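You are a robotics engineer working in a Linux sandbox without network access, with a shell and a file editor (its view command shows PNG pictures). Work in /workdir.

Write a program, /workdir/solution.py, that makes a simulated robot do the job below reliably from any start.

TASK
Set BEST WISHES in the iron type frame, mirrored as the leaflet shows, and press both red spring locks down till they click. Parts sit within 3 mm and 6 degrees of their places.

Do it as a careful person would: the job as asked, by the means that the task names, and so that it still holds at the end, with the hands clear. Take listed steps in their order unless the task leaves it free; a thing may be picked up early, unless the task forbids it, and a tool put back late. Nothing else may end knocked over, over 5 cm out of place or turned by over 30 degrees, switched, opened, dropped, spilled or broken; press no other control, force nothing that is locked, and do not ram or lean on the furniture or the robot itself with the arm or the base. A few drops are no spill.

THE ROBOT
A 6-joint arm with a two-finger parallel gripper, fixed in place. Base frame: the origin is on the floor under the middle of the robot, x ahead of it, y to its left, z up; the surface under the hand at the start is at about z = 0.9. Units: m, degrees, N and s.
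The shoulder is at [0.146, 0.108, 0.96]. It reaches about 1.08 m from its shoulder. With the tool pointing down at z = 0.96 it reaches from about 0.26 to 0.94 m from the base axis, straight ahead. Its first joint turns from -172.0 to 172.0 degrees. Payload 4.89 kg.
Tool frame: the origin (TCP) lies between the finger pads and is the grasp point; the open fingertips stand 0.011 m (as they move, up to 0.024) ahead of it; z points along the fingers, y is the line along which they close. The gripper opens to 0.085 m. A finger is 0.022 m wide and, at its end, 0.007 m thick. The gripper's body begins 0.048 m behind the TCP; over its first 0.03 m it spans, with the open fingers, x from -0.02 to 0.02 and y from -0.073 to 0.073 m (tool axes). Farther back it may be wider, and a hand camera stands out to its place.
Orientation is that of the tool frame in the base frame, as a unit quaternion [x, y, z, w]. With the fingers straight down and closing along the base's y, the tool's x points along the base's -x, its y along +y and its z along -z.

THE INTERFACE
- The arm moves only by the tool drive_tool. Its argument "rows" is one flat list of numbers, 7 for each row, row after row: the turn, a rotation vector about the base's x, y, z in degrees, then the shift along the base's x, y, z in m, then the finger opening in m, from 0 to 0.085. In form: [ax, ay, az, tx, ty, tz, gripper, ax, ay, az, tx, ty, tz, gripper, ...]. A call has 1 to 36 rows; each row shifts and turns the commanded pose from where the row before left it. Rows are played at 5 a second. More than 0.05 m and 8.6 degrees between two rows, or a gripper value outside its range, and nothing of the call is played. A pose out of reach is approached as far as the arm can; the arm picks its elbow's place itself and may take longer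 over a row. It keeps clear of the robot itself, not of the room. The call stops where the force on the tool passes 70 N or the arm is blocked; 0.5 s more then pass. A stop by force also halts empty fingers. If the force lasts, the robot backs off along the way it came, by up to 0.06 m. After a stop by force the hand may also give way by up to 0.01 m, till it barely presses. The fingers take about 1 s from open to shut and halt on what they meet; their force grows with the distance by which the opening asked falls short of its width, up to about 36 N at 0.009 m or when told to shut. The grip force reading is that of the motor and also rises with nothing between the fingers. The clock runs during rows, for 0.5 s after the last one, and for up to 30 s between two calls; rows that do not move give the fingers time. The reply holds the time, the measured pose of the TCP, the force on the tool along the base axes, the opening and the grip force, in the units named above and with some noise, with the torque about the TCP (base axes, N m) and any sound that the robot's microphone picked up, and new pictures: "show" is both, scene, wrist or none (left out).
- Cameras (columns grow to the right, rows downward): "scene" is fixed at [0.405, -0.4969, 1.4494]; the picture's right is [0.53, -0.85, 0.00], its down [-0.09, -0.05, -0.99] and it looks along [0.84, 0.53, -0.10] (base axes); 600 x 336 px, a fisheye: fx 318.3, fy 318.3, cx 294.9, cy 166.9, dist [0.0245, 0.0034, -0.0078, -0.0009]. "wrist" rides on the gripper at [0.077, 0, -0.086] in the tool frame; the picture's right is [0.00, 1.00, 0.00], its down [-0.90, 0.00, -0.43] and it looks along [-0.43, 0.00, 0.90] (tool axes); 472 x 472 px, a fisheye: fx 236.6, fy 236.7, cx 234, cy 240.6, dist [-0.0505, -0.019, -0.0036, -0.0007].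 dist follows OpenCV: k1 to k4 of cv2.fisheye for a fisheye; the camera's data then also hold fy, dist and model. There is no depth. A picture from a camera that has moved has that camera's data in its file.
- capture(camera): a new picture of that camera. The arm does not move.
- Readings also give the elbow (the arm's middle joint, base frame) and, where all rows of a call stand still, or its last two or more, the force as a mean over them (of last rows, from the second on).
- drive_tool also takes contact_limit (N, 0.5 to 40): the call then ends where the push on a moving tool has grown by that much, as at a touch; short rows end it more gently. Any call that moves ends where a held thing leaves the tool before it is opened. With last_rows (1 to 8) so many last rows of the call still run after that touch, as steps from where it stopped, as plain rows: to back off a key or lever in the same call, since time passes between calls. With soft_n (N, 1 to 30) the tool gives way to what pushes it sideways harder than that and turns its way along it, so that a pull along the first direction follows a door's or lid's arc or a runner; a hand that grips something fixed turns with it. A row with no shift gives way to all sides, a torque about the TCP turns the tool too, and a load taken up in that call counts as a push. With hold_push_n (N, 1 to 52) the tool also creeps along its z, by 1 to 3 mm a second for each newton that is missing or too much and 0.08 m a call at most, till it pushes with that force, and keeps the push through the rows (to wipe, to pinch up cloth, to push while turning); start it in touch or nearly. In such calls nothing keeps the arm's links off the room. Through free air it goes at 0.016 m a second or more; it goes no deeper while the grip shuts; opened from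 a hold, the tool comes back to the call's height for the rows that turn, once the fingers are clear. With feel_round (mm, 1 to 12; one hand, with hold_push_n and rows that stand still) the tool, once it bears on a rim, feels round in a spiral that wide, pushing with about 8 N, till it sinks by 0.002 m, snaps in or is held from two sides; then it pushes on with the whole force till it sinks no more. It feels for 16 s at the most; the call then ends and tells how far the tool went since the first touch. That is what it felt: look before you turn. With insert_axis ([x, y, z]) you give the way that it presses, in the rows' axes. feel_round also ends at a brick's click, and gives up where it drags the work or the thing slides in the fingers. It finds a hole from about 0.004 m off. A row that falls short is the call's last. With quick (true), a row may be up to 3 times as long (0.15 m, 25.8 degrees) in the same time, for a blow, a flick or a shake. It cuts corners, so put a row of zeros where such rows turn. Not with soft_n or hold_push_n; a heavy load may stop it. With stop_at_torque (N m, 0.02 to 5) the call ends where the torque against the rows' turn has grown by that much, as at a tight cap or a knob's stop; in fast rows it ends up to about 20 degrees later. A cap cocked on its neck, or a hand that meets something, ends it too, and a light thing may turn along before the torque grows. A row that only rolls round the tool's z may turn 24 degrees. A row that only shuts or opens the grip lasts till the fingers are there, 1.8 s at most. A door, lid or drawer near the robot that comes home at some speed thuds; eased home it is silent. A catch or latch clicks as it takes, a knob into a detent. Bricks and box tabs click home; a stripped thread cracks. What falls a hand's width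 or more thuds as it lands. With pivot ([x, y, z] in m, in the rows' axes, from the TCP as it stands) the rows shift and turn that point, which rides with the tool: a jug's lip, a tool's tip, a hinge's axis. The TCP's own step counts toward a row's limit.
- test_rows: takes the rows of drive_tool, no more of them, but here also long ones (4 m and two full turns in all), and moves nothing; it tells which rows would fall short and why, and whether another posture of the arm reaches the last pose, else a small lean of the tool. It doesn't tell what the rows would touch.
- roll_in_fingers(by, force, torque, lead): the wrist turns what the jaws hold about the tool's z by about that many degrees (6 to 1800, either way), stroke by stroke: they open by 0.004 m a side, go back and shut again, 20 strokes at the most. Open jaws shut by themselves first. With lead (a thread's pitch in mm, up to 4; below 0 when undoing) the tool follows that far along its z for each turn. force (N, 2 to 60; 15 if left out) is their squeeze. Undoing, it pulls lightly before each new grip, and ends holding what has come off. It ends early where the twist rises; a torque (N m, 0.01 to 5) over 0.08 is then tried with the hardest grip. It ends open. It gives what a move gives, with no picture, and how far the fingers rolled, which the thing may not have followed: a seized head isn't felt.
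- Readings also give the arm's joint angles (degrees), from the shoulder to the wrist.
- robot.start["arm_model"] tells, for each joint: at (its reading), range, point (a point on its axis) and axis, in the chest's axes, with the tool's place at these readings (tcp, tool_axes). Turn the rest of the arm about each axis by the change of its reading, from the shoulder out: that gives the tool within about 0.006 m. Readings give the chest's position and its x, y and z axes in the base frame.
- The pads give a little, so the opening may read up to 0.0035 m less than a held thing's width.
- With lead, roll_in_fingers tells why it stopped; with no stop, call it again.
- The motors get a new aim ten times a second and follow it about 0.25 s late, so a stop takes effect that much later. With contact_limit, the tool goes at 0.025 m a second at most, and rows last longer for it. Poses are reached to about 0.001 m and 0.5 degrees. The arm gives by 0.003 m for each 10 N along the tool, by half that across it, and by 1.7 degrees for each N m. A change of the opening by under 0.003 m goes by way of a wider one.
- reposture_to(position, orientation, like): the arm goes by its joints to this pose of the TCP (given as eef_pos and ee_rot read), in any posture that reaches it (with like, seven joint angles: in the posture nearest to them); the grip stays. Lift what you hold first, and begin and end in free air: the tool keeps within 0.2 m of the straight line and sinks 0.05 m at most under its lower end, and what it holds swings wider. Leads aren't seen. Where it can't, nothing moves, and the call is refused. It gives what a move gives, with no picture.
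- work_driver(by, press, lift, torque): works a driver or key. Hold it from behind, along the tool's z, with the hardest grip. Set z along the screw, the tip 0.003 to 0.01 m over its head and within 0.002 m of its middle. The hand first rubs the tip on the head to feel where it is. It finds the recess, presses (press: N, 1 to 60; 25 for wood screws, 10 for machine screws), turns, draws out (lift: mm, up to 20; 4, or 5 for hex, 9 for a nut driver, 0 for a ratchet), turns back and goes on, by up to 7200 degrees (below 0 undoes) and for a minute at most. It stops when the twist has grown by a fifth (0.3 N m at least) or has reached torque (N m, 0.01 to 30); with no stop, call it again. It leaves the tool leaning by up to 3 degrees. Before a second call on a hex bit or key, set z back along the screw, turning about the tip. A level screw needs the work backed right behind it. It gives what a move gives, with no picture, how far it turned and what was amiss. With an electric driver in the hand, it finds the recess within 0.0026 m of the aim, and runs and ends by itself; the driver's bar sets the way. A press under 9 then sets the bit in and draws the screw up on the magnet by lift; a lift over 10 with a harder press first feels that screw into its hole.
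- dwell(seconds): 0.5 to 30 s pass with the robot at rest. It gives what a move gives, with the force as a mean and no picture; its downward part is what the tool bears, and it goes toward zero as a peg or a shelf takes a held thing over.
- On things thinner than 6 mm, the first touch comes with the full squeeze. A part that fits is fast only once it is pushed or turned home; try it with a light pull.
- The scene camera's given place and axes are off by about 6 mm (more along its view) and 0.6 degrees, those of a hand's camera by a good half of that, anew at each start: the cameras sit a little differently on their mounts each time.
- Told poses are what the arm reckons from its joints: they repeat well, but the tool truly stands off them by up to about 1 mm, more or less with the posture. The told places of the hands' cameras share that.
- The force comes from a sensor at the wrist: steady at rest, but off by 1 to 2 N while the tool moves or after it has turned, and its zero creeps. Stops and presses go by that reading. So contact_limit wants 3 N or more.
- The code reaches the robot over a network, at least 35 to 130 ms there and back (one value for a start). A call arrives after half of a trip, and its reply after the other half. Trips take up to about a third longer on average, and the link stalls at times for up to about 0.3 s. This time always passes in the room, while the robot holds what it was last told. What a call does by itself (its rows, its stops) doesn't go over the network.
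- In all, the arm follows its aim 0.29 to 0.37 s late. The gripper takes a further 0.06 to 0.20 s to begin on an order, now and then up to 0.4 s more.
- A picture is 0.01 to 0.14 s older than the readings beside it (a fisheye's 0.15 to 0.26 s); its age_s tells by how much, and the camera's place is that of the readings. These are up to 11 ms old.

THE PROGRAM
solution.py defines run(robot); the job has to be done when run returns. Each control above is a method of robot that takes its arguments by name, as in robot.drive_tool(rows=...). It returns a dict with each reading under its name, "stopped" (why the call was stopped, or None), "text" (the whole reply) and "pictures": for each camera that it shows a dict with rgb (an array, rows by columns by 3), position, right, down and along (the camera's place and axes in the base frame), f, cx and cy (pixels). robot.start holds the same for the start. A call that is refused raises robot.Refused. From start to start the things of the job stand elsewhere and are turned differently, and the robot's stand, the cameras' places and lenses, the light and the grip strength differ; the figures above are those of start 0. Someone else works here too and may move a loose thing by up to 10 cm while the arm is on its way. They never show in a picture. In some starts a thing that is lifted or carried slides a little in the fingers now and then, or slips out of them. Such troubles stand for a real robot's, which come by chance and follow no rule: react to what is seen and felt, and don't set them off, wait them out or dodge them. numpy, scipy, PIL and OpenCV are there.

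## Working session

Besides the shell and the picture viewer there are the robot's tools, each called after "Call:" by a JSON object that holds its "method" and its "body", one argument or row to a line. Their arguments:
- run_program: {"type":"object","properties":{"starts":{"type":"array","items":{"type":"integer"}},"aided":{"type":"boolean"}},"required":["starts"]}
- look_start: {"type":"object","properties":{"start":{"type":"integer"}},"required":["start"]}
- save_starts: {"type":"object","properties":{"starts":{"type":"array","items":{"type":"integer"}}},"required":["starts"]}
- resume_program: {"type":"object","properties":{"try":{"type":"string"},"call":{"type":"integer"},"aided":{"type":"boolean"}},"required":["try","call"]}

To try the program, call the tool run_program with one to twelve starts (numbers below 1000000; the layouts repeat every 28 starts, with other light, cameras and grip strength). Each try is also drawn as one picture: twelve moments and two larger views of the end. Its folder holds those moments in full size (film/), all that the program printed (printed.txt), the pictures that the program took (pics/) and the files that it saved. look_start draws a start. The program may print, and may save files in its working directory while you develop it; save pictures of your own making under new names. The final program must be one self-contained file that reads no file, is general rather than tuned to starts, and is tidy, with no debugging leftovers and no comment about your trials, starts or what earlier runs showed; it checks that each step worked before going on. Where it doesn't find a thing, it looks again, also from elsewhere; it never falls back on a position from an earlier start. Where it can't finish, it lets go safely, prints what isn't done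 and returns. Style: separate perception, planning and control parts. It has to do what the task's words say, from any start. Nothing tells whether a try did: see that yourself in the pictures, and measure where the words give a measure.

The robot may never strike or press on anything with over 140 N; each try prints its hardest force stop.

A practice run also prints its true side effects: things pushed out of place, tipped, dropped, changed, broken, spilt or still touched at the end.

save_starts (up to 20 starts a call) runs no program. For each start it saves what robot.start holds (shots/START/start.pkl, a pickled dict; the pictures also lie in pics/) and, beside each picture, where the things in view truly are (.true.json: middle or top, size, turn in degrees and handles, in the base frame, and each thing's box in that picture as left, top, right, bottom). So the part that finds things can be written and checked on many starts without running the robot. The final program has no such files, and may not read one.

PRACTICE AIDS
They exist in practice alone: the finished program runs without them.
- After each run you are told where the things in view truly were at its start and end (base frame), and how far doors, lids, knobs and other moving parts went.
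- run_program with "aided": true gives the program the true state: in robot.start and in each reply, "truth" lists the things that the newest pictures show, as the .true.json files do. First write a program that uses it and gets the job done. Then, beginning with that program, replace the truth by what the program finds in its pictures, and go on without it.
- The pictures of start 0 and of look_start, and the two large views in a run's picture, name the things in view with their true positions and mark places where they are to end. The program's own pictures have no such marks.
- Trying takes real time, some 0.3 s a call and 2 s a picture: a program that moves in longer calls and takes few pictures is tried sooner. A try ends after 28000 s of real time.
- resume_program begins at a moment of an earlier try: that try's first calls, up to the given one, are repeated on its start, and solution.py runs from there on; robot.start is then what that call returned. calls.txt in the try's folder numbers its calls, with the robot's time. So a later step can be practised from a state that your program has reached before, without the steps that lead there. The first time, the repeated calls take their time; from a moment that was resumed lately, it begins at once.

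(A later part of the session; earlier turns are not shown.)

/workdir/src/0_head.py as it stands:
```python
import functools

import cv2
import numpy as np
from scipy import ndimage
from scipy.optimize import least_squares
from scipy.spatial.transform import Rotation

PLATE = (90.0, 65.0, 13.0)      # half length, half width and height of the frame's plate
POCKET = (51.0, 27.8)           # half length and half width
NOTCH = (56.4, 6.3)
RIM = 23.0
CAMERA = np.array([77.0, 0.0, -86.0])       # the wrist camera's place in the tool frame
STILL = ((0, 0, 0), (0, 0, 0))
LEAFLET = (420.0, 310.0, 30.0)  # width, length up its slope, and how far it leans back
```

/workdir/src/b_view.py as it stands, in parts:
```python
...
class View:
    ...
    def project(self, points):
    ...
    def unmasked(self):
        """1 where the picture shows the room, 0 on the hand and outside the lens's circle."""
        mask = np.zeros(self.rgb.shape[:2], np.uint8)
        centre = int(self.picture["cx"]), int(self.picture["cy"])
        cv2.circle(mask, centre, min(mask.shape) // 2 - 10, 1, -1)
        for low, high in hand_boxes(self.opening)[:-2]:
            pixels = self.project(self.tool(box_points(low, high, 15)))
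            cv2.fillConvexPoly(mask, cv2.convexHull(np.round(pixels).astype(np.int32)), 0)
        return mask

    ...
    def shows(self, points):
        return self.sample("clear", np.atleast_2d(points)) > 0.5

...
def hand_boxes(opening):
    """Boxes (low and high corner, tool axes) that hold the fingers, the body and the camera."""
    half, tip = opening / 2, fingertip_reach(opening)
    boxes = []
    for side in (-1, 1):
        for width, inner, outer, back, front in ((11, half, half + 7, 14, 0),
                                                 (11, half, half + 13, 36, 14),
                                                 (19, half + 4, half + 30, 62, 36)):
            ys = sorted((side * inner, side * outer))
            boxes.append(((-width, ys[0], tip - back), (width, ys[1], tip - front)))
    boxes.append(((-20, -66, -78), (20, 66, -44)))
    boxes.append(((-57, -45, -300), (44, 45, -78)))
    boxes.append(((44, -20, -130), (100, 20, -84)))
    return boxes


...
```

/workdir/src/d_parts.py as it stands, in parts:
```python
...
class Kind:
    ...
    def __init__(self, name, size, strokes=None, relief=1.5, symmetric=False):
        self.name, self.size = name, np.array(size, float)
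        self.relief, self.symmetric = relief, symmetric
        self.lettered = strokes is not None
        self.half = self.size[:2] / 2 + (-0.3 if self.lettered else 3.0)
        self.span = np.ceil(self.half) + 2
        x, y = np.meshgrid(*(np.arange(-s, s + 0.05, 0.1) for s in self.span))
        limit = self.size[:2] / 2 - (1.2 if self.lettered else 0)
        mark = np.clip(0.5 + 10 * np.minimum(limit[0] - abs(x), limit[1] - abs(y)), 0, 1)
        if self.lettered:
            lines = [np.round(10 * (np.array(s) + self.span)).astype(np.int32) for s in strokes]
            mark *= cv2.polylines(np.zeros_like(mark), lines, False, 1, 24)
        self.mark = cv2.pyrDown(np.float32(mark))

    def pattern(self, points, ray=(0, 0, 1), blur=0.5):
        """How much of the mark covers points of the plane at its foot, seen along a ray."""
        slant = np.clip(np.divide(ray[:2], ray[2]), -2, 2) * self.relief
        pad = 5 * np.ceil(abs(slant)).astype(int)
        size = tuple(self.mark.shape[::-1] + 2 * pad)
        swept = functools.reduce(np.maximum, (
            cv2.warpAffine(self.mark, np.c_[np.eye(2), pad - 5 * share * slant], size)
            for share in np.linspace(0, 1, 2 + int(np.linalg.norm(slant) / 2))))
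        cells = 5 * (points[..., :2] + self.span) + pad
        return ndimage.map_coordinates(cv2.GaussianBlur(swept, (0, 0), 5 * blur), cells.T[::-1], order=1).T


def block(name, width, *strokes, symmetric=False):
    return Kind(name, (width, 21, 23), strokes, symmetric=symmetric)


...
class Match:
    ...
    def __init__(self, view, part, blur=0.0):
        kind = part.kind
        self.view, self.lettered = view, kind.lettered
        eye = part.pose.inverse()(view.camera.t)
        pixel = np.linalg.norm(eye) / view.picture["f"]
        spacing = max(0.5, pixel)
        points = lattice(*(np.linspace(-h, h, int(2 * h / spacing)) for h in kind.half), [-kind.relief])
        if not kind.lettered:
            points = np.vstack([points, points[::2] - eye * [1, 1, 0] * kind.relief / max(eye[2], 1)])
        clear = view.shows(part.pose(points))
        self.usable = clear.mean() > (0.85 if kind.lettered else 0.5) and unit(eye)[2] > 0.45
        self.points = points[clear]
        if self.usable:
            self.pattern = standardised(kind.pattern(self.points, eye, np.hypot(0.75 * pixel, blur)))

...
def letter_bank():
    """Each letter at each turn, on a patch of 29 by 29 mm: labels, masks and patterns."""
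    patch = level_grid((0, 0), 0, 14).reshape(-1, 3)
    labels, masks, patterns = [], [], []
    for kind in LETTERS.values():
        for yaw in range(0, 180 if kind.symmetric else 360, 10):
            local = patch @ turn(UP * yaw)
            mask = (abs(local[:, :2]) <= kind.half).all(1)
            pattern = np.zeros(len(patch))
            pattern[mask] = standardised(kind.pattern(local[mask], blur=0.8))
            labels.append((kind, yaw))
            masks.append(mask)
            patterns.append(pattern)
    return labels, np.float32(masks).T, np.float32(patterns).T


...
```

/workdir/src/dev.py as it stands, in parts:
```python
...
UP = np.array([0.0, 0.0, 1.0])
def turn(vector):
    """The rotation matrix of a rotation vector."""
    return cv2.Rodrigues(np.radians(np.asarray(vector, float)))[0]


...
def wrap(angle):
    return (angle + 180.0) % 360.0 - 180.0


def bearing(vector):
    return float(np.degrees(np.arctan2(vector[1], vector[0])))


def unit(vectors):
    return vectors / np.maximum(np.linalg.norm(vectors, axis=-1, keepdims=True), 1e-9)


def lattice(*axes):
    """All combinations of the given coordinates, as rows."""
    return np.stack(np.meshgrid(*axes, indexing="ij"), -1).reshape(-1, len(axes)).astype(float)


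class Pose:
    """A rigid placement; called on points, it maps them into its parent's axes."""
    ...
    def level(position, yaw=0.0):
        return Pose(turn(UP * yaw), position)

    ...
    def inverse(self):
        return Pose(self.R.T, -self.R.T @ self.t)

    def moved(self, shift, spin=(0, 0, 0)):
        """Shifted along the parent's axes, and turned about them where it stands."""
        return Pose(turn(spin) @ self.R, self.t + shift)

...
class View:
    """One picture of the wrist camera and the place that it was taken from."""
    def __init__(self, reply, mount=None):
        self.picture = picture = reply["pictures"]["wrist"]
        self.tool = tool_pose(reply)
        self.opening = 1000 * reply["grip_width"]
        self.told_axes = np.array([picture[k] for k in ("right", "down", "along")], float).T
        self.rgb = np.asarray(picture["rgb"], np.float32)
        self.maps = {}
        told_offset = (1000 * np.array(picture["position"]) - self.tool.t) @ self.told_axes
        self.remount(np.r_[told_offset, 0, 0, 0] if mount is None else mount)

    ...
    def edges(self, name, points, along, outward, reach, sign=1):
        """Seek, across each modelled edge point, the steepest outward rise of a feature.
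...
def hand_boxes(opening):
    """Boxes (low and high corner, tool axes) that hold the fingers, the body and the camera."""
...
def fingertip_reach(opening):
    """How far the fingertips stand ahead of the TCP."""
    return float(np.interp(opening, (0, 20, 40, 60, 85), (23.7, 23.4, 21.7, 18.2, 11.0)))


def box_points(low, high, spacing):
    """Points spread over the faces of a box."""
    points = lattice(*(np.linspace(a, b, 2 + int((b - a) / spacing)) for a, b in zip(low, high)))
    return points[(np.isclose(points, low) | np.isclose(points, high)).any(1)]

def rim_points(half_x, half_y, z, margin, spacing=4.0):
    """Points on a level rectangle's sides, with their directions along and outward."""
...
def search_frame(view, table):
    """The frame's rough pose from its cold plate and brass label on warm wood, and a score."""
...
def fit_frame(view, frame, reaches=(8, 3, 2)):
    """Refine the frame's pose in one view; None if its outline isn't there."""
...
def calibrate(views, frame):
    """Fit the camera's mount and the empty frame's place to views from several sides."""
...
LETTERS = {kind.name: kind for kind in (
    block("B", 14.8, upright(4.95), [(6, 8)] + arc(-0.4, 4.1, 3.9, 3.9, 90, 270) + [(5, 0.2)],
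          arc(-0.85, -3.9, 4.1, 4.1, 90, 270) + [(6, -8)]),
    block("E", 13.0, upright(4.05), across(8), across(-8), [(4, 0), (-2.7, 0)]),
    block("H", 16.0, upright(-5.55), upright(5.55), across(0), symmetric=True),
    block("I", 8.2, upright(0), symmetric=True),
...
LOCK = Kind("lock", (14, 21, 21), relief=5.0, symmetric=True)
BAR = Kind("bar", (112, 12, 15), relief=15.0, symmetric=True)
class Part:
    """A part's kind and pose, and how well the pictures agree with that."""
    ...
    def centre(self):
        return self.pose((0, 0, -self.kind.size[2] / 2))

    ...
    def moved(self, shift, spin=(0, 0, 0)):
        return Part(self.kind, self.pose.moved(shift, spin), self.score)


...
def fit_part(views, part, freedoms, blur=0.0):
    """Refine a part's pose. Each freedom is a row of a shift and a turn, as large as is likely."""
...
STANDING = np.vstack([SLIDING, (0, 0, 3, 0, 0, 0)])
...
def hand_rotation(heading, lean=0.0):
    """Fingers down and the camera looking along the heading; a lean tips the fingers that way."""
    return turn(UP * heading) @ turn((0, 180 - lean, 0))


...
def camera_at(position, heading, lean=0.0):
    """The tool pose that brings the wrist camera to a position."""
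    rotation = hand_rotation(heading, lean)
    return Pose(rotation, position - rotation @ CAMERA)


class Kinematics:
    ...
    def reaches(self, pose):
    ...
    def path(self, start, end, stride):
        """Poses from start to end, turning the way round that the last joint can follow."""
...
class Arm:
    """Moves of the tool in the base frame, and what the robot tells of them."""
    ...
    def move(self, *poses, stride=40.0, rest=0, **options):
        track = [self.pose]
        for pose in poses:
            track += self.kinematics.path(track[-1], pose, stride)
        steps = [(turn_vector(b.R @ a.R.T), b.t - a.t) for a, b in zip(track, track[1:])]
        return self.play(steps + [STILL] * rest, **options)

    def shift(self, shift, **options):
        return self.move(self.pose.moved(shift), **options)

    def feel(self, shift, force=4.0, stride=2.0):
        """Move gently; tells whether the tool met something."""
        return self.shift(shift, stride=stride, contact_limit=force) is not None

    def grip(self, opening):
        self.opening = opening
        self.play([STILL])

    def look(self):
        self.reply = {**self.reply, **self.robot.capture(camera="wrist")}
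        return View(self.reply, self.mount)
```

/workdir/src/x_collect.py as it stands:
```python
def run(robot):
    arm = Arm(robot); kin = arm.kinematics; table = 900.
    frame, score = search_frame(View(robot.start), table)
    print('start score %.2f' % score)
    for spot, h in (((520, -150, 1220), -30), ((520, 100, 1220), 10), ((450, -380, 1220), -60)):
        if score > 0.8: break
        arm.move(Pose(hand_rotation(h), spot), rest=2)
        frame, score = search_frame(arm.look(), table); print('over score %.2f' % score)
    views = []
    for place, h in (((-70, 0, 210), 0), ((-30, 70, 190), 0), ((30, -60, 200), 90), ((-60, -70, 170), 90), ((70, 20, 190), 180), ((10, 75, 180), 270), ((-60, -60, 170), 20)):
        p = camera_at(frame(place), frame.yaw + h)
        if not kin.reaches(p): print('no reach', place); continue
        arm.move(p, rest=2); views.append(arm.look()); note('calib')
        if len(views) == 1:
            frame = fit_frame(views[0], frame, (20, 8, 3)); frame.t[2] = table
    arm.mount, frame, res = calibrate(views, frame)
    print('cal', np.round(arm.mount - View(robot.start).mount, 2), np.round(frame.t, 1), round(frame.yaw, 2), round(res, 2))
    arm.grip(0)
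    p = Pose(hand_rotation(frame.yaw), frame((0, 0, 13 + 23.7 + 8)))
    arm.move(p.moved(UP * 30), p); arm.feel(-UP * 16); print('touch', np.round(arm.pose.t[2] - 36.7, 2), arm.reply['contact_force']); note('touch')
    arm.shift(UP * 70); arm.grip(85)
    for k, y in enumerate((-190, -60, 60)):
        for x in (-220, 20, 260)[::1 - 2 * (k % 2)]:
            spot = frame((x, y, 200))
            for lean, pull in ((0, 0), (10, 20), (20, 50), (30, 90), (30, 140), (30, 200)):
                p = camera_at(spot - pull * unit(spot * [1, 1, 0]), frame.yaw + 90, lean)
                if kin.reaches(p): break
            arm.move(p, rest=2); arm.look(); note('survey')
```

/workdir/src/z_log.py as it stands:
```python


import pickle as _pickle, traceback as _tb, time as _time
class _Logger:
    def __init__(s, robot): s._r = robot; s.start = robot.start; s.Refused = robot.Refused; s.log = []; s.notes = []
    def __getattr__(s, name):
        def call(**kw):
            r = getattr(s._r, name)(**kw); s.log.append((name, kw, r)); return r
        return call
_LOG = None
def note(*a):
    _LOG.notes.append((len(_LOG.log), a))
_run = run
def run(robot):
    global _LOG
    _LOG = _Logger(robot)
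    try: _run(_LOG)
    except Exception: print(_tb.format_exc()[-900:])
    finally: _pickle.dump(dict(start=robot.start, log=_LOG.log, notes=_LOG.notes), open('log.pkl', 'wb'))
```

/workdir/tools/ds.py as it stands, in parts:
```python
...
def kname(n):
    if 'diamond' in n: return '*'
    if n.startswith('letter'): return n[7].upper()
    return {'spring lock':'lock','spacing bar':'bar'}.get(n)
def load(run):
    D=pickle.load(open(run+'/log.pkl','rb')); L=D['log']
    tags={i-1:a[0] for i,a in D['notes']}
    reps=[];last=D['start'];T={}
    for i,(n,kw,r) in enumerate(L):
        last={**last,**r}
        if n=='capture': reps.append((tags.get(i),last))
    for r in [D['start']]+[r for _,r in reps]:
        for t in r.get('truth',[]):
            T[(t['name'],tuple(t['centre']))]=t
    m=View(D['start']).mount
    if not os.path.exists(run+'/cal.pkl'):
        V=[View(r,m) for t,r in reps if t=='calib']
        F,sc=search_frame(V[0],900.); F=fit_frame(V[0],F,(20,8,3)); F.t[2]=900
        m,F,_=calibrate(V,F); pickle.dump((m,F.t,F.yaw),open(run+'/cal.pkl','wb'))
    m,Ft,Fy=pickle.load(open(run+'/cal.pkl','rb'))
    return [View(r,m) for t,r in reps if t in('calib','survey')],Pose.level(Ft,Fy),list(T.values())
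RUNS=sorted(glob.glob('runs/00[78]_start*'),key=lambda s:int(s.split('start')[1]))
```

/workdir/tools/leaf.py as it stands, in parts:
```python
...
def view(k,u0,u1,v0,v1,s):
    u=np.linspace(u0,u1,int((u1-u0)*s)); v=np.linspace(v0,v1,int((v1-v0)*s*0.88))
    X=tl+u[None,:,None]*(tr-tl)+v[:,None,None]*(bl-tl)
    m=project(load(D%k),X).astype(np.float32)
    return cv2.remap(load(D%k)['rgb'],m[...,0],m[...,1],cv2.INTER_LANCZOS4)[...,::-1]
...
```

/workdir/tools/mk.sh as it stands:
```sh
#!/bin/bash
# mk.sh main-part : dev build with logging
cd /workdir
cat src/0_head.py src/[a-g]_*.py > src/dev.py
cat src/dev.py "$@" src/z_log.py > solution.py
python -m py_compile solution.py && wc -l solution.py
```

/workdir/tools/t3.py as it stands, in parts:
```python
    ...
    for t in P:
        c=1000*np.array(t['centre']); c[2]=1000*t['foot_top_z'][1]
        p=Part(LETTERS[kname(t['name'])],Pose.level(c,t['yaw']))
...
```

```bash
cd /workdir; cat > src/f_plan.py <<'E'


def layout():
    """The parts in the leaflet's order, each with its pose in the frame."""
    slots, ends = [Part(BAR, Pose.level((0, 0, PLATE[2] + BAR.size[2])))], []
    for side, text in zip((1, -1), ROWS):
        x, y = -POCKET[0], side * (POCKET[1] + BAR.size[1] / 2) / 2
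        for kind in (LETTERS[name] for name in reversed(text)):
            slots.append(Part(kind, Pose.level((x + kind.size[0] / 2, y, PLATE[2] + kind.size[2]))))
            x += kind.size[0]
        ends.append(Part(LOCK, Pose.level(((x + POCKET[0]) / 2, y, PLATE[2] + LOCK.size[2]))))
    return slots + ends


def box_distance(points, box):
    """How far the nearest of some points is from a box; below zero inside it."""
    pose, low, high = box
    local = pose.inverse()(points)
    outside = np.maximum(low - local, local - high)
    return float((np.linalg.norm(np.maximum(outside, 0), axis=1) + np.minimum(outside.max(1), 0)).min())


@functools.cache
def hand_points(opening):
    return np.vstack([box_points(low, high, 4 if high[2] > 0 else 14) for low, high in hand_boxes(opening)])


class Bench:
    """What is known of the work place: the table's height, the frame, the leaflet and the parts."""

    def __init__(self):
        self.table = 900.0
        self.frame = self.leaflet = None
        self.loose = []
        self.seated = []        # with their poses in the frame

    def in_frame(self, slot):
        return Part(slot.kind, self.frame * slot.pose)

    def obstacles(self, ignore=None):
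        boxes = [(self.frame, (-PLATE[0], -PLATE[1], 0), PLATE)]
        for axis, side in itertools.product((0, 1), (-1, 1)):
            low, high = [-CHASE[0], -CHASE[1], 0], [*CHASE, RIM]
            low[axis], high[axis] = sorted((side * POCKET[axis], side * CHASE[axis]))
            boxes.append((self.frame, low, high))
        if self.leaflet:
            width, length, lean = LEAFLET
            page = self.leaflet * Pose(turn((-lean, 0, 0)))
            boxes.append((page, (-width / 2 - 6, -5, -80), (width / 2 + 6, 150, length)))
        parts = [part for part in self.loose if part is not ignore] + [self.in_frame(s) for s in self.seated]
        return boxes + [part.box for part in parts]

    def clearance(self, tool, opening, ignore=None):
        """The room between the hand at a pose and everything else."""
        points = tool(hand_points(round(opening)))
        low = points[points[:, 2] < self.table + 70]
        gaps = [points[:, 2].min() - self.table]
        for box in self.obstacles(ignore):
            if box[2][2] > 100:
                gaps.append(box_distance(points, box))
            elif len(low) and np.linalg.norm(box[0].t[:2] - tool.t[:2]) < 260:
                gaps.append(box_distance(low, box))
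        return min(gaps)


class Grasp:
    """A tool pose round a part, the width between the fingers there and the way up from it."""

    def __init__(self, tool, width, lean):
        self.tool, self.width, self.lean = tool, width, lean
        self.opening = width + 11
        self.way = unit(UP - tool.R[:, 2])

    def above(self, height):
        return self.tool.moved(self.way * height / self.way[2])


def grasp_at(part, closing, width, lean, offset, depth):
    """Close along a level direction, with the fingertips a depth under the part's top."""
    rotation = hand_rotation(bearing(closing) - 90, lean)
    top = part.centre[2] + abs(part.pose.R[2]) @ part.kind.size / 2
    tips = np.r_[part.centre[:2], top - depth] + offset
    return Grasp(Pose(rotation, tips - rotation[:, 2] * fingertip_reach(width)), width, lean)


def setting_grasps(part):
    """Grasps of an upright part that leave its foot and its left side free for the frame."""
    along, closing = part.pose.R[:, 0], part.pose.R[:, 1]
    width, depth, _ = part.kind.size
    overhang = 0 if part.kind is BAR else FINGER / 2 + 1 - width / 2
    for side in (1, -1):
        for way in (1, -1) if part.kind.symmetric else (1,):
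            if side == way or not part.kind.symmetric:
                yield grasp_at(part, side * closing, depth, 0, way * along * overhang, 9 if part.kind is BAR else 7)
E
cat >> src/0_head.py <<'E'
CHASE = (66.0, 41.0)
FINGER = 22.0
ROWS = ("*BEST*", "WISHES")
E
sed -i 's/^import functools/import functools\nimport itertools/' src/0_head.py
cat > src/x_exp.py <<'E'


def setup(arm, bench):
    kin = arm.kinematics; table = 900.
    frame, score = search_frame(View(arm.robot.start), table)
    for spot, h in (((520, -150, 1220), -30), ((520, 100, 1220), 10), ((450, -380, 1220), -60)):
        if score > 0.8: break
        arm.move(Pose(hand_rotation(h), spot), rest=2)
        frame, score = search_frame(arm.look(), table)
    views = []
    for place, h in (((-70, 0, 210), 0), ((-30, 70, 190), 0), ((30, -60, 200), 90), ((-60, -70, 170), 90), ((70, 20, 190), 180), ((10, 75, 180), 270), ((-60, -60, 170), 20)):
        p = camera_at(frame(place), frame.yaw + h)
        if not kin.reaches(p): continue
        arm.move(p, rest=2); views.append(arm.look())
        if len(views) == 1:
            frame = fit_frame(views[0], frame, (20, 8, 3)); frame.t[2] = table
    arm.mount, frame, res = calibrate(views, frame)
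    bench.frame = frame
    for t in arm.robot.start['truth']: pass
    return views

def truth_parts(arm, bench, seen):
    out = []
    for t in seen.values():
        n = t['name']
        k = '*' if 'diamond' in n else n[7].upper() if n.startswith('letter') else None
        kind = LETTERS[k] if k else {'spring lock': LOCK, 'spacing bar': BAR}.get(n)
        if kind and t['tilt'] < 5:
            out.append(Part(kind, Pose.level([1000 * t['centre'][0], 1000 * t['centre'][1], 1000 * t['foot_top_z'][1]], t['yaw'])))
    return out

def show(bench, arm, tag, hold=None):
    F = bench.frame.inverse(); p = F * arm.pose
    q = p * hold if hold else p
    print(tag, np.round(q.t, 2), 'yaw %.2f' % q.yaw, 'F', np.round(F.R @ arm.reply['contact_force'], 1), 'w %.1f' % arm.width, arm.reply['stopped'] and arm.reply['stopped'][:20], [k for k in ('sound', 'sounds') if arm.reply.get(k)])

def fit_held(view, kind, hold):
    R = view.tool.R
    fr = np.array([np.r_[R[:, 0] * 3, 0, 0, 0], np.r_[R[:, 1] * 1, 0, 0, 0], np.r_[0, 0, 0, UP * 3]])
    p = Part(kind, view.tool * hold)
    p = fit_part([view], fit_part([view], p, fr, blur=1), fr)
    return view.tool.inverse() * p.pose, p.score

def servo(arm, goal, axis, tol=0.25, tries=8):
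    for k in range(tries):
        e = goal.t - arm.pose.t
        if abs(e @ axis) < tol and np.linalg.norm(e[:2]) < 1.2 and abs(wrap(goal.yaw - arm.pose.yaw)) < 0.4: break
        arm.move(goal, rest=1)
    return k

def run(robot):
    arm = Arm(robot); bench = Bench(); kin = arm.kinematics
    views = setup(arm, bench)
    seen = {}
    for r in [robot.start] + [l[2] for l in robot.log]:
        for t in r.get('truth', []): seen[tuple(t['centre'])] = t
    bench.loose = truth_parts(arm, bench, seen)
    bench.leaflet = bench.frame * Pose.level((0, 160, 0))
    for slot in layout():
        kind = slot.kind
        opts = [(bench.clearance(g.tool, g.opening, p), p, g) for p in bench.loose if p.kind is kind for g in setting_grasps(p) if kin.reaches(g.tool) and kin.reaches(g.above(60))]
        opts = [o for o in opts if o[0] > 2]
        if not opts: print('none for', kind.name); continue
        _, part, g = opts[0]; bench.loose.remove(part)
        idx = [np.allclose(x.tool.R, g.tool.R) for x in setting_grasps(part)].index(True)
        arm.opening = 45
        arm.move(g.above(60).moved(g.tool.R[:, 1] * 0 - g.tool.R[:, 0] * 45), rest=2); v1 = arm.look()
        arm.opening = g.opening
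        arm.move(g.above(30), rest=2); v2 = arm.look()
        p2 = fit_part([v1, v2], fit_part([v1, v2], part, STANDING, blur=1), STANDING)
        g = list(setting_grasps(p2))[idx]
        arm.move(g.above(10)); arm.move(g.tool, stride=4, contact_limit=6)
        if kind.symmetric and (p2.pose.R[:, 0] @ g.tool.R[:, 0]) > 0: p2 = p2.moved(0, UP * 180)
        arm.grip(0); hold = arm.pose.inverse() * p2.pose
        print('==', kind.name, 'fit %.2f' % p2.score, np.round(p2.pose.t - part.pose.t, 1), 'hold', np.round(hold.t, 2), 'w %.1f' % arm.width)
        arm.shift(UP * 45, rest=2); h1, s1 = fit_held(arm.look(), kind, hold)
        dx = 0 if kind in (BAR, LOCK) else 1.5
        at = lambda up, dx=dx: bench.frame * Pose.level((dx, 0, up)) * slot.pose * hold.inverse()
        arm.move(at(32).moved(UP * 5), at(27), rest=2); v = arm.look(); note('hover', kind.name, hold.R, hold.t, arm.mount)
        hold, s2 = fit_held(v, kind, h1); f = fit_frame(v, bench.frame)
        print(' held', np.round(h1.t, 2), np.round(hold.t, 2), '%.2f %.2f' % (s1, s2), 'yaw %.2f' % wrap(hold.yaw - 180), 'frame', np.round(bench.frame.inverse()(f.t), 2), '%.2f' % (f.yaw - bench.frame.yaw))
        bench.frame = f
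        up = 12 if kind is BAR else 17
        arm.move(at(up), rest=1); k = servo(arm, at(up), f.R[:, 1]); show(bench, arm, ' servo%d' % k, hold)
        arm.feel(-UP * (up + 2), 6); show(bench, arm, ' down', hold)
        ok = (f.inverse() * arm.pose * hold).t[2] < slot.pose.t[2] + 2
        if not ok:
            for dy in (0.6, -0.6, 1.2, -1.2):
                arm.shift(UP * 3); goal = at(up).moved(f.R[:, 1] * dy); goal.t[2] = arm.pose.t[2]; servo(arm, goal, f.R[:, 1])
                arm.feel(-UP * (up + 2), 6); show(bench, arm, '  again', hold)
                ok = (f.inverse() * arm.pose * hold).t[2] < slot.pose.t[2] + 2
                if ok: break
        if ok and kind.lettered:
            arm.shift(UP * 1.2); arm.feel(-f.R[:, 0] * 4, 3, 1); show(bench, arm, ' left', hold)
        arm.grip(kind.size[1] + 4); arm.shift(UP * 40, rest=2); arm.look()
        bench.seated.append(slot)
        if not ok: break
E
tools/mk.sh src/x_exp.py
```

```text
932 solution.py
```

Call:
{"method": "run_program", "body": {
  "starts": [8],
  "aided": true
}}

```text
start 8: the program ran to its end; ended at 68 s after 46 calls; force stops 0; side effects: none; picture: runs/009_start8/film.png
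truly, at the start (base frame, m): spacing bar middle [0.439, -0.121, 0.907], turned -40.0 degrees; diamond block middle [0.644, 0.137, 0.912], turned 98.0 degrees; letter t block middle [0.494, -0.102, 0.912], turned 31.0 degrees; letter s block middle [0.569, 0.037, 0.912], turned -48.0 degrees; letter e block middle [0.289, -0.208, 0.912], turned 90.0 degrees; letter b block middle [0.724, -0.011, 0.916], turned -4.0 degrees; diamond block middle [0.416, -0.411, 0.912], turned -86.0 degrees; letter s block middle [0.586, 0.111, 0.912], turned 119.0 degrees; letter e block middle [0.345, -0.152, 0.912], turned 63.0 degrees; letter h block middle [0.424, -0.052, 0.912], turned 139.0 degrees; letter s block middle [0.698, -0.255, 0.912], turned 133.0 degrees; letter i block middle [0.524, 0.028, 0.912], turned 113.0 degrees; letter w block middle [0.761, -0.05, 0.916], turned -84.0 degrees; spring lock middle [0.575, -0.03, 0.91], turned 105.0 degrees; spring lock middle [0.668, 0.192, 0.91], turned -176.0 degrees; letter o block middle [0.422, -0.267, 0.916], turned -141.0 degrees
truly, at the end (base frame, m): spacing bar middle [0.612, -0.145, 0.92], turned -135.0 degrees; diamond block middle [0.644, 0.137, 0.912], turned 98.0 degrees; letter t block middle [0.494, -0.102, 0.912], turned 31.0 degrees; letter s block middle [0.569, 0.037, 0.912], turned -48.0 degrees; letter e block middle [0.289, -0.208, 0.912], turned 90.0 degrees; letter b block middle [0.724, -0.011, 0.916], turned -4.0 degrees; diamond block middle [0.416, -0.411, 0.912], turned -86.0 degrees; letter s block middle [0.586, 0.111, 0.912], turned 119.0 degrees; letter e block middle [0.345, -0.152, 0.912], turned 63.0 degrees; letter h block middle [0.424, -0.052, 0.912], turned 139.0 degrees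; letter s block middle [0.698, -0.255, 0.912], turned 133.0 degrees; letter i block middle [0.524, 0.028, 0.912], turned 113.0 degrees; letter w block middle [0.761, -0.05, 0.916], turned -84.0 degrees; spring lock middle [0.575, -0.03, 0.91], turned 105.0 degrees; iron type frame middle [0.612, -0.145, 0.911], turned -135.0 degrees; type tray middle [0.741, -0.01, 0.905], turned -131.0 degrees
== bar fit 0.94 [-0.3  0.9  7.2] hold [-0.43  0.17 14.33] w 11.5
 held [-0.47  0.33 14.33] [ 0.07  0.36 14.33] 0.92 0.94 yaw -0.07 frame [-0.6   0.27  0.16] 0.12
 servo2 [-3.400e-01 -3.000e-02  3.992e+01] yaw 0.12 F [ 0.8 -3.7  0.2] w 11.5 None []
 down [-0.17  0.08 35.12] yaw 0.22 F [-3.5  1.1  1.1] w 11.5 stopped in row 6: th []
  again [ 0.14  0.79 37.41] yaw 0.22 F [-0.2  0.8  0.7] w 0.0 stopped in row 4: th []
  again [ 0.56 -0.66 37.52] yaw -0.03 F [-0.1  0.1  1.3] w 0.0 stopped in row 5: th []
  again [-0.4   1.07 37.31] yaw 0.07 F [-0.1  0.2  1. ] w 0.0 stopped in row 5: th []
  again [-0.15 -1.22 37.52] yaw -0.03 F [-0.  -0.3  1.1] w 0.0 stopped in row 5: th []
```

```bash
cd /workdir; cat > tools/pics.py <<'E'
import sys,pickle,cv2,numpy as np
# pics.py run i j k ... [crop=x0,y0,x1,y1] [z=zoom] [n=cols]: montage of captures (by capture number, negative from the end)
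D=pickle.load(open(sys.argv[1]+'/log.pkl','rb')); C=[(i,r) for i,(n,k,r) in enumerate(D['log']) if r.get('pictures',{}).get('wrist')]
o=dict(a.split('=') for a in sys.argv[2:] if '=' in a); idx=[]
for a in sys.argv[2:]:
    if ':' in a: x,y=a.split(':'); idx+=list(range(len(C)))[int(x) if x else None:int(y) if y else None]
    elif '=' not in a: idx.append(int(a))
x0,y0,x1,y1=map(int,o.get('crop','0,0,472,472').split(',')); z=float(o.get('z',1)); n=int(o.get('n',4))
ims=[]
for i in idx:
    im=np.asarray(C[i][1]['pictures']['wrist']['rgb'])[y0:y1,x0:x1,::-1]; im=cv2.resize(im,None,fx=z,fy=z,interpolation=cv2.INTER_CUBIC)
    im=(255*(im/255.)**float(o.get('g',1))).astype(np.uint8)
    cv2.putText(im,'%d c%d'%(i%len(C),C[i][0]+1),(3,14),0,.5,(0,255,255),1); ims.append(im)
ims+=[ims[0]*0]*(-len(ims)%n)
cv2.imwrite('v/a.png',np.vstack([np.hstack(ims[i:i+n]) for i in range(0,len(ims),n)])); print(len(C))
E
python tools/pics.py runs/009_start8 -5: crop=86,100,386,400 z=1.6 n=3
```

```text
12
```

View /workdir/v/a.png

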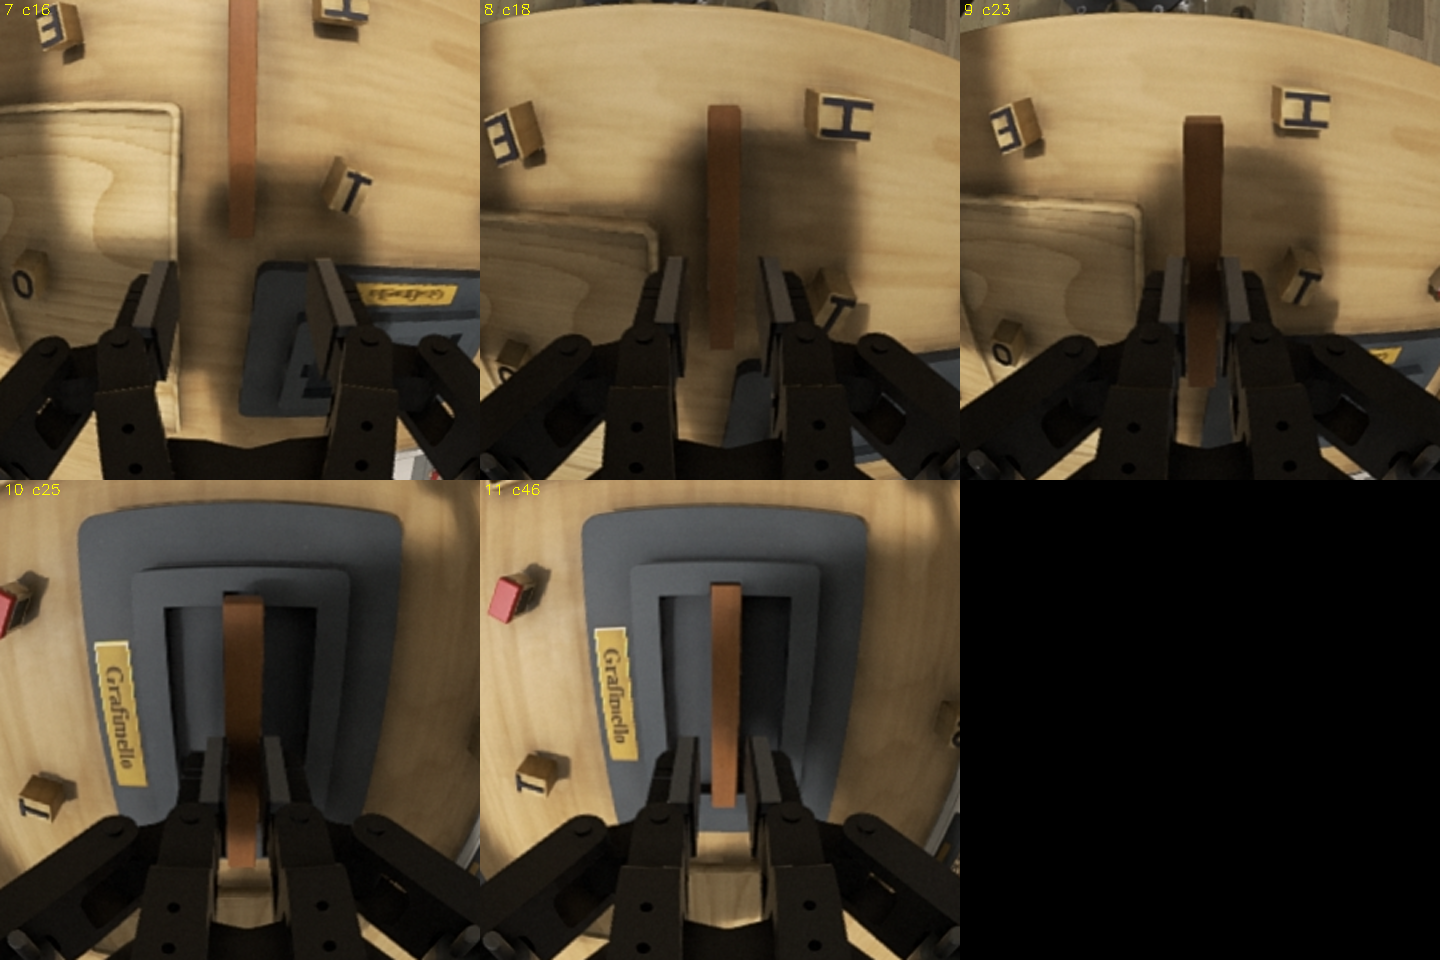

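```bash
cd /workdir; python - <<'E'
s=open('src/d_parts.py').read()
a=s.index('    def pattern(self'); b=s.index('def block(')
s=s[:a]+'''    @functools.cache
    def blurred(self, blur):
        return cv2.GaussianBlur(self.mark, (0, 0), 5 * blur)

    def pattern(self, points, eye=(0, 0, 1e4), blur=0.5):
        """How much of the mark hides points of the plane at its foot from an eye."""
        slant = (eye - points)[:, :2] / (eye[2] + self.relief)
        heights = np.linspace(0, self.relief, 3 + int(self.relief / 3))[:, None, None]
        cells = np.float32(5 * (points[:, :2] + heights * slant + self.span))
        return cv2.remap(self.blurred(round(blur, 1)), cells, None, cv2.INTER_LINEAR).max(0)


'''+s[b:]
s=s.replace("self.span = np.ceil(self.half) + 2","self.span = np.ceil(self.half) + 4")
a=s.index('        points = lattice(*(np.linspace(-h, h'); b=s.index('        clear = view.shows(part.pose(points))')
s=s[:a]+'''        corners = np.array([-kind.half, kind.half])
        if not kind.lettered:
            corners = np.vstack([corners, corners + (corners - eye[:2]) * kind.relief / max(eye[2], 40)])
        points = lattice(*(np.linspace(a, b, int((b - a) / spacing) + 2)
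                           for a, b in zip(corners.min(0), corners.max(0))), [-kind.relief])
'''+s[b:]
s=s.replace('''        patch = level_grid''','''        patch = level_grid''')
open('src/d_parts.py','w').write(s)
s=open('src/b_view.py').read()
s=s.replace('''            pixels = self.project(self.tool(box_points(low, high, 15)))
            cv2.fillConvexPoly(mask, cv2.convexHull(np.round(pixels).astype(np.int32)), 0)
''','''            for ys in itertools.pairwise(np.linspace(low[1], high[1], 2 + int((high[1] - low[1]) / 20))):
                pixels = self.project(self.tool(lattice((low[0], high[0]), ys, (low[2], high[2]))))
                cv2.fillConvexPoly(mask, cv2.convexHull(np.round(pixels).astype(np.int32)), 0)
''')
s=s.replace("boxes.append(((-20, -66, -78), (20, 66, -44)))","boxes.append(((-20, -66, -78), (20, 66, -48)))")
open('src/b_view.py','w').write(s)
s=open('src/x_exp.py').read()
s=s.replace("def run(robot):\n","def run(robot):\n    np.set_printoptions(suppress=True, precision=2)\n")
open('src/x_exp.py','w').write(s)
E
tools/mk.sh src/x_exp.py; cat > tools/t4.py <<'E'
import sys; sys.path.insert(0,'tools')
from ds import *
D=pickle.load(open('runs/009_start8/log.pkl','rb')); m=D['notes'][0][1][-1]
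C=[r for n,k,r in D['log'] if n=='capture']
p=Part(BAR,Pose.level((439,-121,915),-40))
V=[View(r,m) for r in C[7:9]]
q=fit_part(V,fit_part(V,p,STANDING,blur=1),STANDING); print(q.pose.t,q.pose.yaw,q.score)
for i in (0,1,3,4):
    V,F,T=load(RUNS[i])
    for t in T:
        K={'spring lock':LOCK,'spacing bar':BAR}.get(t['name'])
        if K:
            p=Part(K,Pose.level([1000*t['centre'][0],1000*t['centre'][1],1000*t['foot_top_z'][1]],t['yaw']))
            q=fit_part(V,p,STANDING); print(K.name,q.pose.t-p.pose.t,'%.2f %.2f'%(wrap(q.pose.yaw-p.pose.yaw),q.score))
E
python tools/t4.py
```

```text
936 solution.pyTraceback (most recent call last):
  File "/workdir/tools/t4.py", line 6, in <module>
    V=[View(r,m) for r in C[7:9]]
       ~~~~^^^^^
  File "/workdir/src/dev.py", line 93, in __init__
    self.tool = tool_pose(reply)
                ~~~~~~~~~^^^^^^^
  File "/workdir/src/dev.py", line 85, in tool_pose
    return Pose(Rotation.from_quat(reply["ee_rot"]).as_matrix(), 1000 * np.array(reply["eef_pos"]))
                                   ~~~~~^^^^^^^^^^
KeyError: 'ee_rot'
```

```bash
cd /workdir; cat >> tools/ds.py <<'E'
def captures(run):
    D=pickle.load(open(run+'/log.pkl','rb')); last=D['start']; C=[]
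    for i,(n,kw,r) in enumerate(D['log']):
        last={**last,**r}
        if n=='capture': C.append(dict(last,call=i+1))
    return D,C
E
sed -i "s/^D=pickle.*/D,C=captures('runs\/009_start8'); m=D['notes'][0][1][-1]/; /^C=\[r/d" tools/t4.py; python tools/t4.py
```

```text
[ 439.70 -120.91  914.30] -40.44100458310744 0.9499644339084625
bar [ 0.12 -0.31  0.20] -0.44 0.87
lock [ 0.92  0.03 -0.82] -0.75 0.91
lock [-0.41  0.43  0.39] -0.55 0.93
bar [ 1.15 -0.55  0.34] -0.58 0.91
lock [ 0.35 -0.41 -0.07] -2.59 0.93
lock [ 0.31 -0.16 -0.43] -0.41 0.92
bar [0.22 0.28 0.03] 0.41 0.85
lock [-0.67  0.59  0.06] -0.08 0.96
lock [-0.27 -0.05  0.09] -1.33 0.92
bar [0.41 0.13 0.09] -0.24 0.89
lock [ 0.43  0.06 -0.54] 0.56 0.96
lock [ 0.08 -0.14 -0.06] -0.25 0.94
```

Call:
{"method": "run_program", "body": {
  "starts": [8],
  "aided": true
}}

```text
start 8: the program ran to its end; ended at 94 s after 60 calls; force stops 0; side effects: none; picture: runs/010_start8/film.png
truly, at the start (base frame, m): spacing bar middle [0.439, -0.121, 0.907], turned -40.0 degrees; diamond block middle [0.644, 0.137, 0.912], turned 98.0 degrees; letter t block middle [0.494, -0.102, 0.912], turned 31.0 degrees; letter s block middle [0.569, 0.037, 0.912], turned -48.0 degrees; letter e block middle [0.289, -0.208, 0.912], turned 90.0 degrees; letter b block middle [0.724, -0.011, 0.916], turned -4.0 degrees; diamond block middle [0.416, -0.411, 0.912], turned -86.0 degrees; letter s block middle [0.586, 0.111, 0.912], turned 119.0 degrees; letter e block middle [0.345, -0.152, 0.912], turned 63.0 degrees; letter h block middle [0.424, -0.052, 0.912], turned 139.0 degrees; letter s block middle [0.698, -0.255, 0.912], turned 133.0 degrees; letter i block middle [0.524, 0.028, 0.912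], turned 113.0 degrees; letter w block middle [0.761, -0.05, 0.916], turned -84.0 degrees; spring lock middle [0.575, -0.03, 0.91], turned 105.0 degrees; spring lock middle [0.668, 0.192, 0.91], turned -176.0 degrees; letter o block middle [0.422, -0.267, 0.916], turned -141.0 degrees
truly, at the end (base frame, m): spacing bar middle [0.433, -0.091, 0.907], turned -38.0 degrees; diamond block middle [0.64, -0.136, 0.921], turned -143.0 degrees; letter t block middle [0.494, -0.102, 0.912], turned 31.0 degrees; letter s block middle [0.569, 0.037, 0.912], turned -48.0 degrees; letter e block middle [0.289, -0.208, 0.912], turned 90.0 degrees; letter b block middle [0.724, -0.011, 0.916], turned -4.0 degrees; diamond block middle [0.416, -0.411, 0.912], turned -86.0 degrees; letter s block middle [0.586, 0.111, 0.912], turned 119.0 degrees; letter e block middle [0.345, -0.152, 0.912], turned 63.0 degrees; letter h block middle [0.424, -0.052, 0.912], turned 139.0 degrees; letter s block middle [0.698, -0.255, 0.912], turned 133.0 degrees; letter i block middle [0.524, 0.028, 0.912], turned 113.0 degrees; letter w block middle [0.761, -0.05, 0.916], turned -84.0 degrees; spring lock middle [0.575, -0.03, 0.91], turned 105.0 degrees; spring lock middle [0.668, 0.192, 0.91], turned -176.0 degrees; iron type frame middle [0.612, -0.145, 0.911], turned -135.0 degrees
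== bar fit 0.53 [ 1.  -0.2 -1.4] hold [-0.   -0.51 25.15] w 0.0
 held [-0.   -0.51 25.15] [-0.   -0.51 25.15] 0.00 0.00 yaw 0.21 frame [-0.97  0.14  0.03] -0.07
 servo0 [-0.27  0.07 40.02] yaw -0.17 F [ 3.7 -3.5  0.9] w 0.0 None []
 down [ 0.02  0.35 25.62] yaw -0.17 F [ 0.1 -0.1 -0.5] w 0.0 None []
== * fit 0.90 [ 0.5 -0.2 -0.8] hold [ 5.13  0.49 16.48] w 20.8
 held [ 4.65  0.66 16.48] [ 4.13  0.33 16.48] 0.55 0.74 yaw 1.44 frame [-1.71  0.14  0.43] 0.16
 servo1 [-42.02  17.17  52.83] yaw 0.08 F [10.4 -9.1 -2.1] w 20.8 None []
 down [-41.88  17.46  44.53] yaw 0.08 F [0.  0.4 0.4] w 20.8 stopped in row 8: th []
  again [-42.09  17.53  44.53] yaw 0.08 F [-0.6 -0.3 -0.2] w 20.8 stopped in row 5: th []
  again [-41.6   16.18  44.63] yaw 0.08 F [ 0.1 -0.3  0.9] w 20.8 stopped in row 5: th []
  again [-42.03  17.98  44.45] yaw 0.08 F [0.  0.3 1.7] w 20.8 stopped in row 5: th []
  again [-41.86  15.71  44.64] yaw 0.08 F [-0.4  0.1  0.9] w 20.8 stopped in row 5: th []
```

```bash
cd /workdir; python tools/pics.py runs/010_start8 -5: crop=156,190,316,350 z=3 n=3 g=0.6
```

```text
17
```

View /workdir/v/a.png

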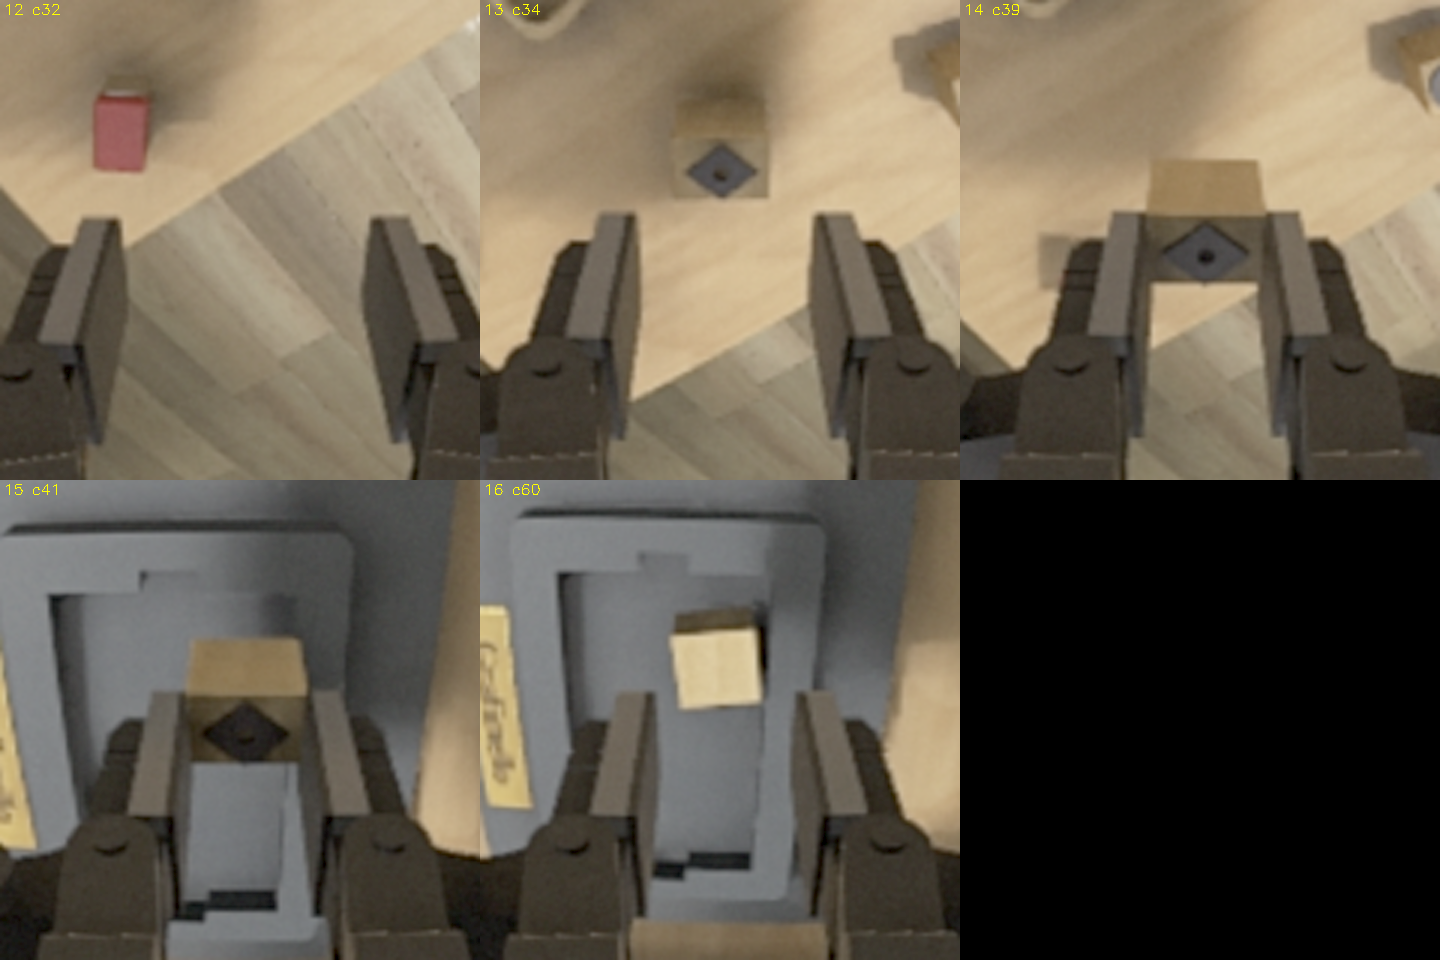

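```bash
cd /workdir; cat > tools/t5.py <<'E'
import sys; sys.path.insert(0,'tools')
from ds import *
R={}
for run in RUNS:
    V,F,T=load(run)
    for v in V:
        eye=F.inverse()(v.camera.t)
        if np.hypot(*eye[:2])>200: continue
        for nm,dims,feats in (('plate',PLATE,(('wood',1),('warmth',1),('light',1))),('pocket',(*POCKET,RIM),(('light',1),)),('chase',(65,40,RIM),(('light',-1),))):
            P,A,O=rim_points(*dims,margin=12 if nm!='pocket' else 3)
            if nm=='pocket': k=abs(P[:,1])>9; P,A,O=P[k],A[k],O[k]
            s=((eye-P)*O).sum(1)/(eye[2]-dims[2])
            for ft,sg in feats:
                Q=P.copy()
                if nm=='plate': Q[s>0,2]=0
                px,n,sl=v.edges(ft,F(Q),A@F.R.T,O@F.R.T,4,sg)
                e=((px-v.project(F(Q)))*n).sum(1); sc=((v.project(F(Q+O))-v.project(F(Q)))*n).sum(1)
                ok=sl>(4 if ft!='warmth' else .03)
                for ax in (0,1):
                    k=abs(O[:,ax])>.5
                    R.setdefault((nm,ft,ax),[]).append(np.c_[s,e/sc,sl,ok][k&v.shows(F(Q))])
b=[-1.2,-.8,-.5,-.3,-.15,-.05,.05,.15,.3,.5,.8]
print(b)
for k,x in R.items():
    x=np.vstack(x); o=''
    for lo,hi in zip(b,b[1:]):
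        y=x[(x[:,0]>lo)&(x[:,0]<hi)]; z=y[y[:,3]>0]
        o+=' %5.2f±%.2f %2.0f%%'%(np.median(z[:,1]),1.48*np.median(abs(z[:,1]-np.median(z[:,1]))),99*len(z)/len(y)) if len(z)>20 else ' '*15
    print('%-6s %-6s %d'%k,o)
E
python tools/t5.py
```

```text
[-1.2, -0.8, -0.5, -0.3, -0.15, -0.05, 0.05, 0.15, 0.3, 0.5, 0.8]
plate  wood   0  -0.02±0.28 99% -0.15±0.23 99% -0.05±0.24 99%  0.01±0.16 99%  0.08±0.16 99%                                               3.26±0.21 99%  3.06±0.29 99%
plate  wood   1   0.07±0.32 99% -0.03±0.33 97%  0.02±0.20 99%  0.20±0.39 97% -0.16±0.08 99%  0.01±0.18 99% -0.16±0.18 99%                               -1.82±0.39 98%
plate  warmth 0  -1.19±0.45 99% -1.05±0.31 99% -0.74±0.28 99% -0.39±0.25 99% -0.29±0.27 99%                                              -3.49±0.09 53% -2.68±1.66 26%
plate  warmth 1  -0.70±0.61 99% -0.83±0.57 97% -0.38±0.37 99%  0.01±0.54 98% -0.63±0.14 99% -0.33±0.44 99% -0.57±0.24 99%                               -3.73±0.55 96%
plate  light  0   0.03±0.27 88% -0.06±0.23 97%  0.02±0.25 97%  0.14±0.19 91%  0.29±0.27 89%                                               3.33±0.33 94%  3.09±0.28 99%
plate  light  1   0.06±0.26 98% -0.00±0.28 95%  0.05±0.21 96%  0.50±1.01 83% -0.17±0.08 99%  0.08±0.26 76%  0.40±0.25 75%                               -1.83±0.40 98%
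pocket light  0   0.32±0.22 99%  0.11±0.28 99%  0.12±0.21 99%  0.22±0.28 99%  0.45±0.27 99%  0.24±0.27 93%  0.33±0.23 95%                                             
pocket light  1   0.53±0.54 99%  0.02±0.18 99% -0.11±0.26 98%  0.13±0.17 98%  0.19±0.24 91% -0.07±0.34 98%                 0.11±0.20 90%  0.44±0.16 84%               
chase  light  0   0.48±0.19 19%  0.17±0.21 24%  0.16±0.27 54%  0.18±0.30 46%                 0.25±0.19 96% -0.08±0.20 98%                                0.73±0.22 99%
chase  light  1                  0.04±0.44 59% -0.16±0.20 82% -0.07±0.21 89% -0.05±0.19 96%                -0.16±0.19 96%  0.02±0.18 99%                              
```

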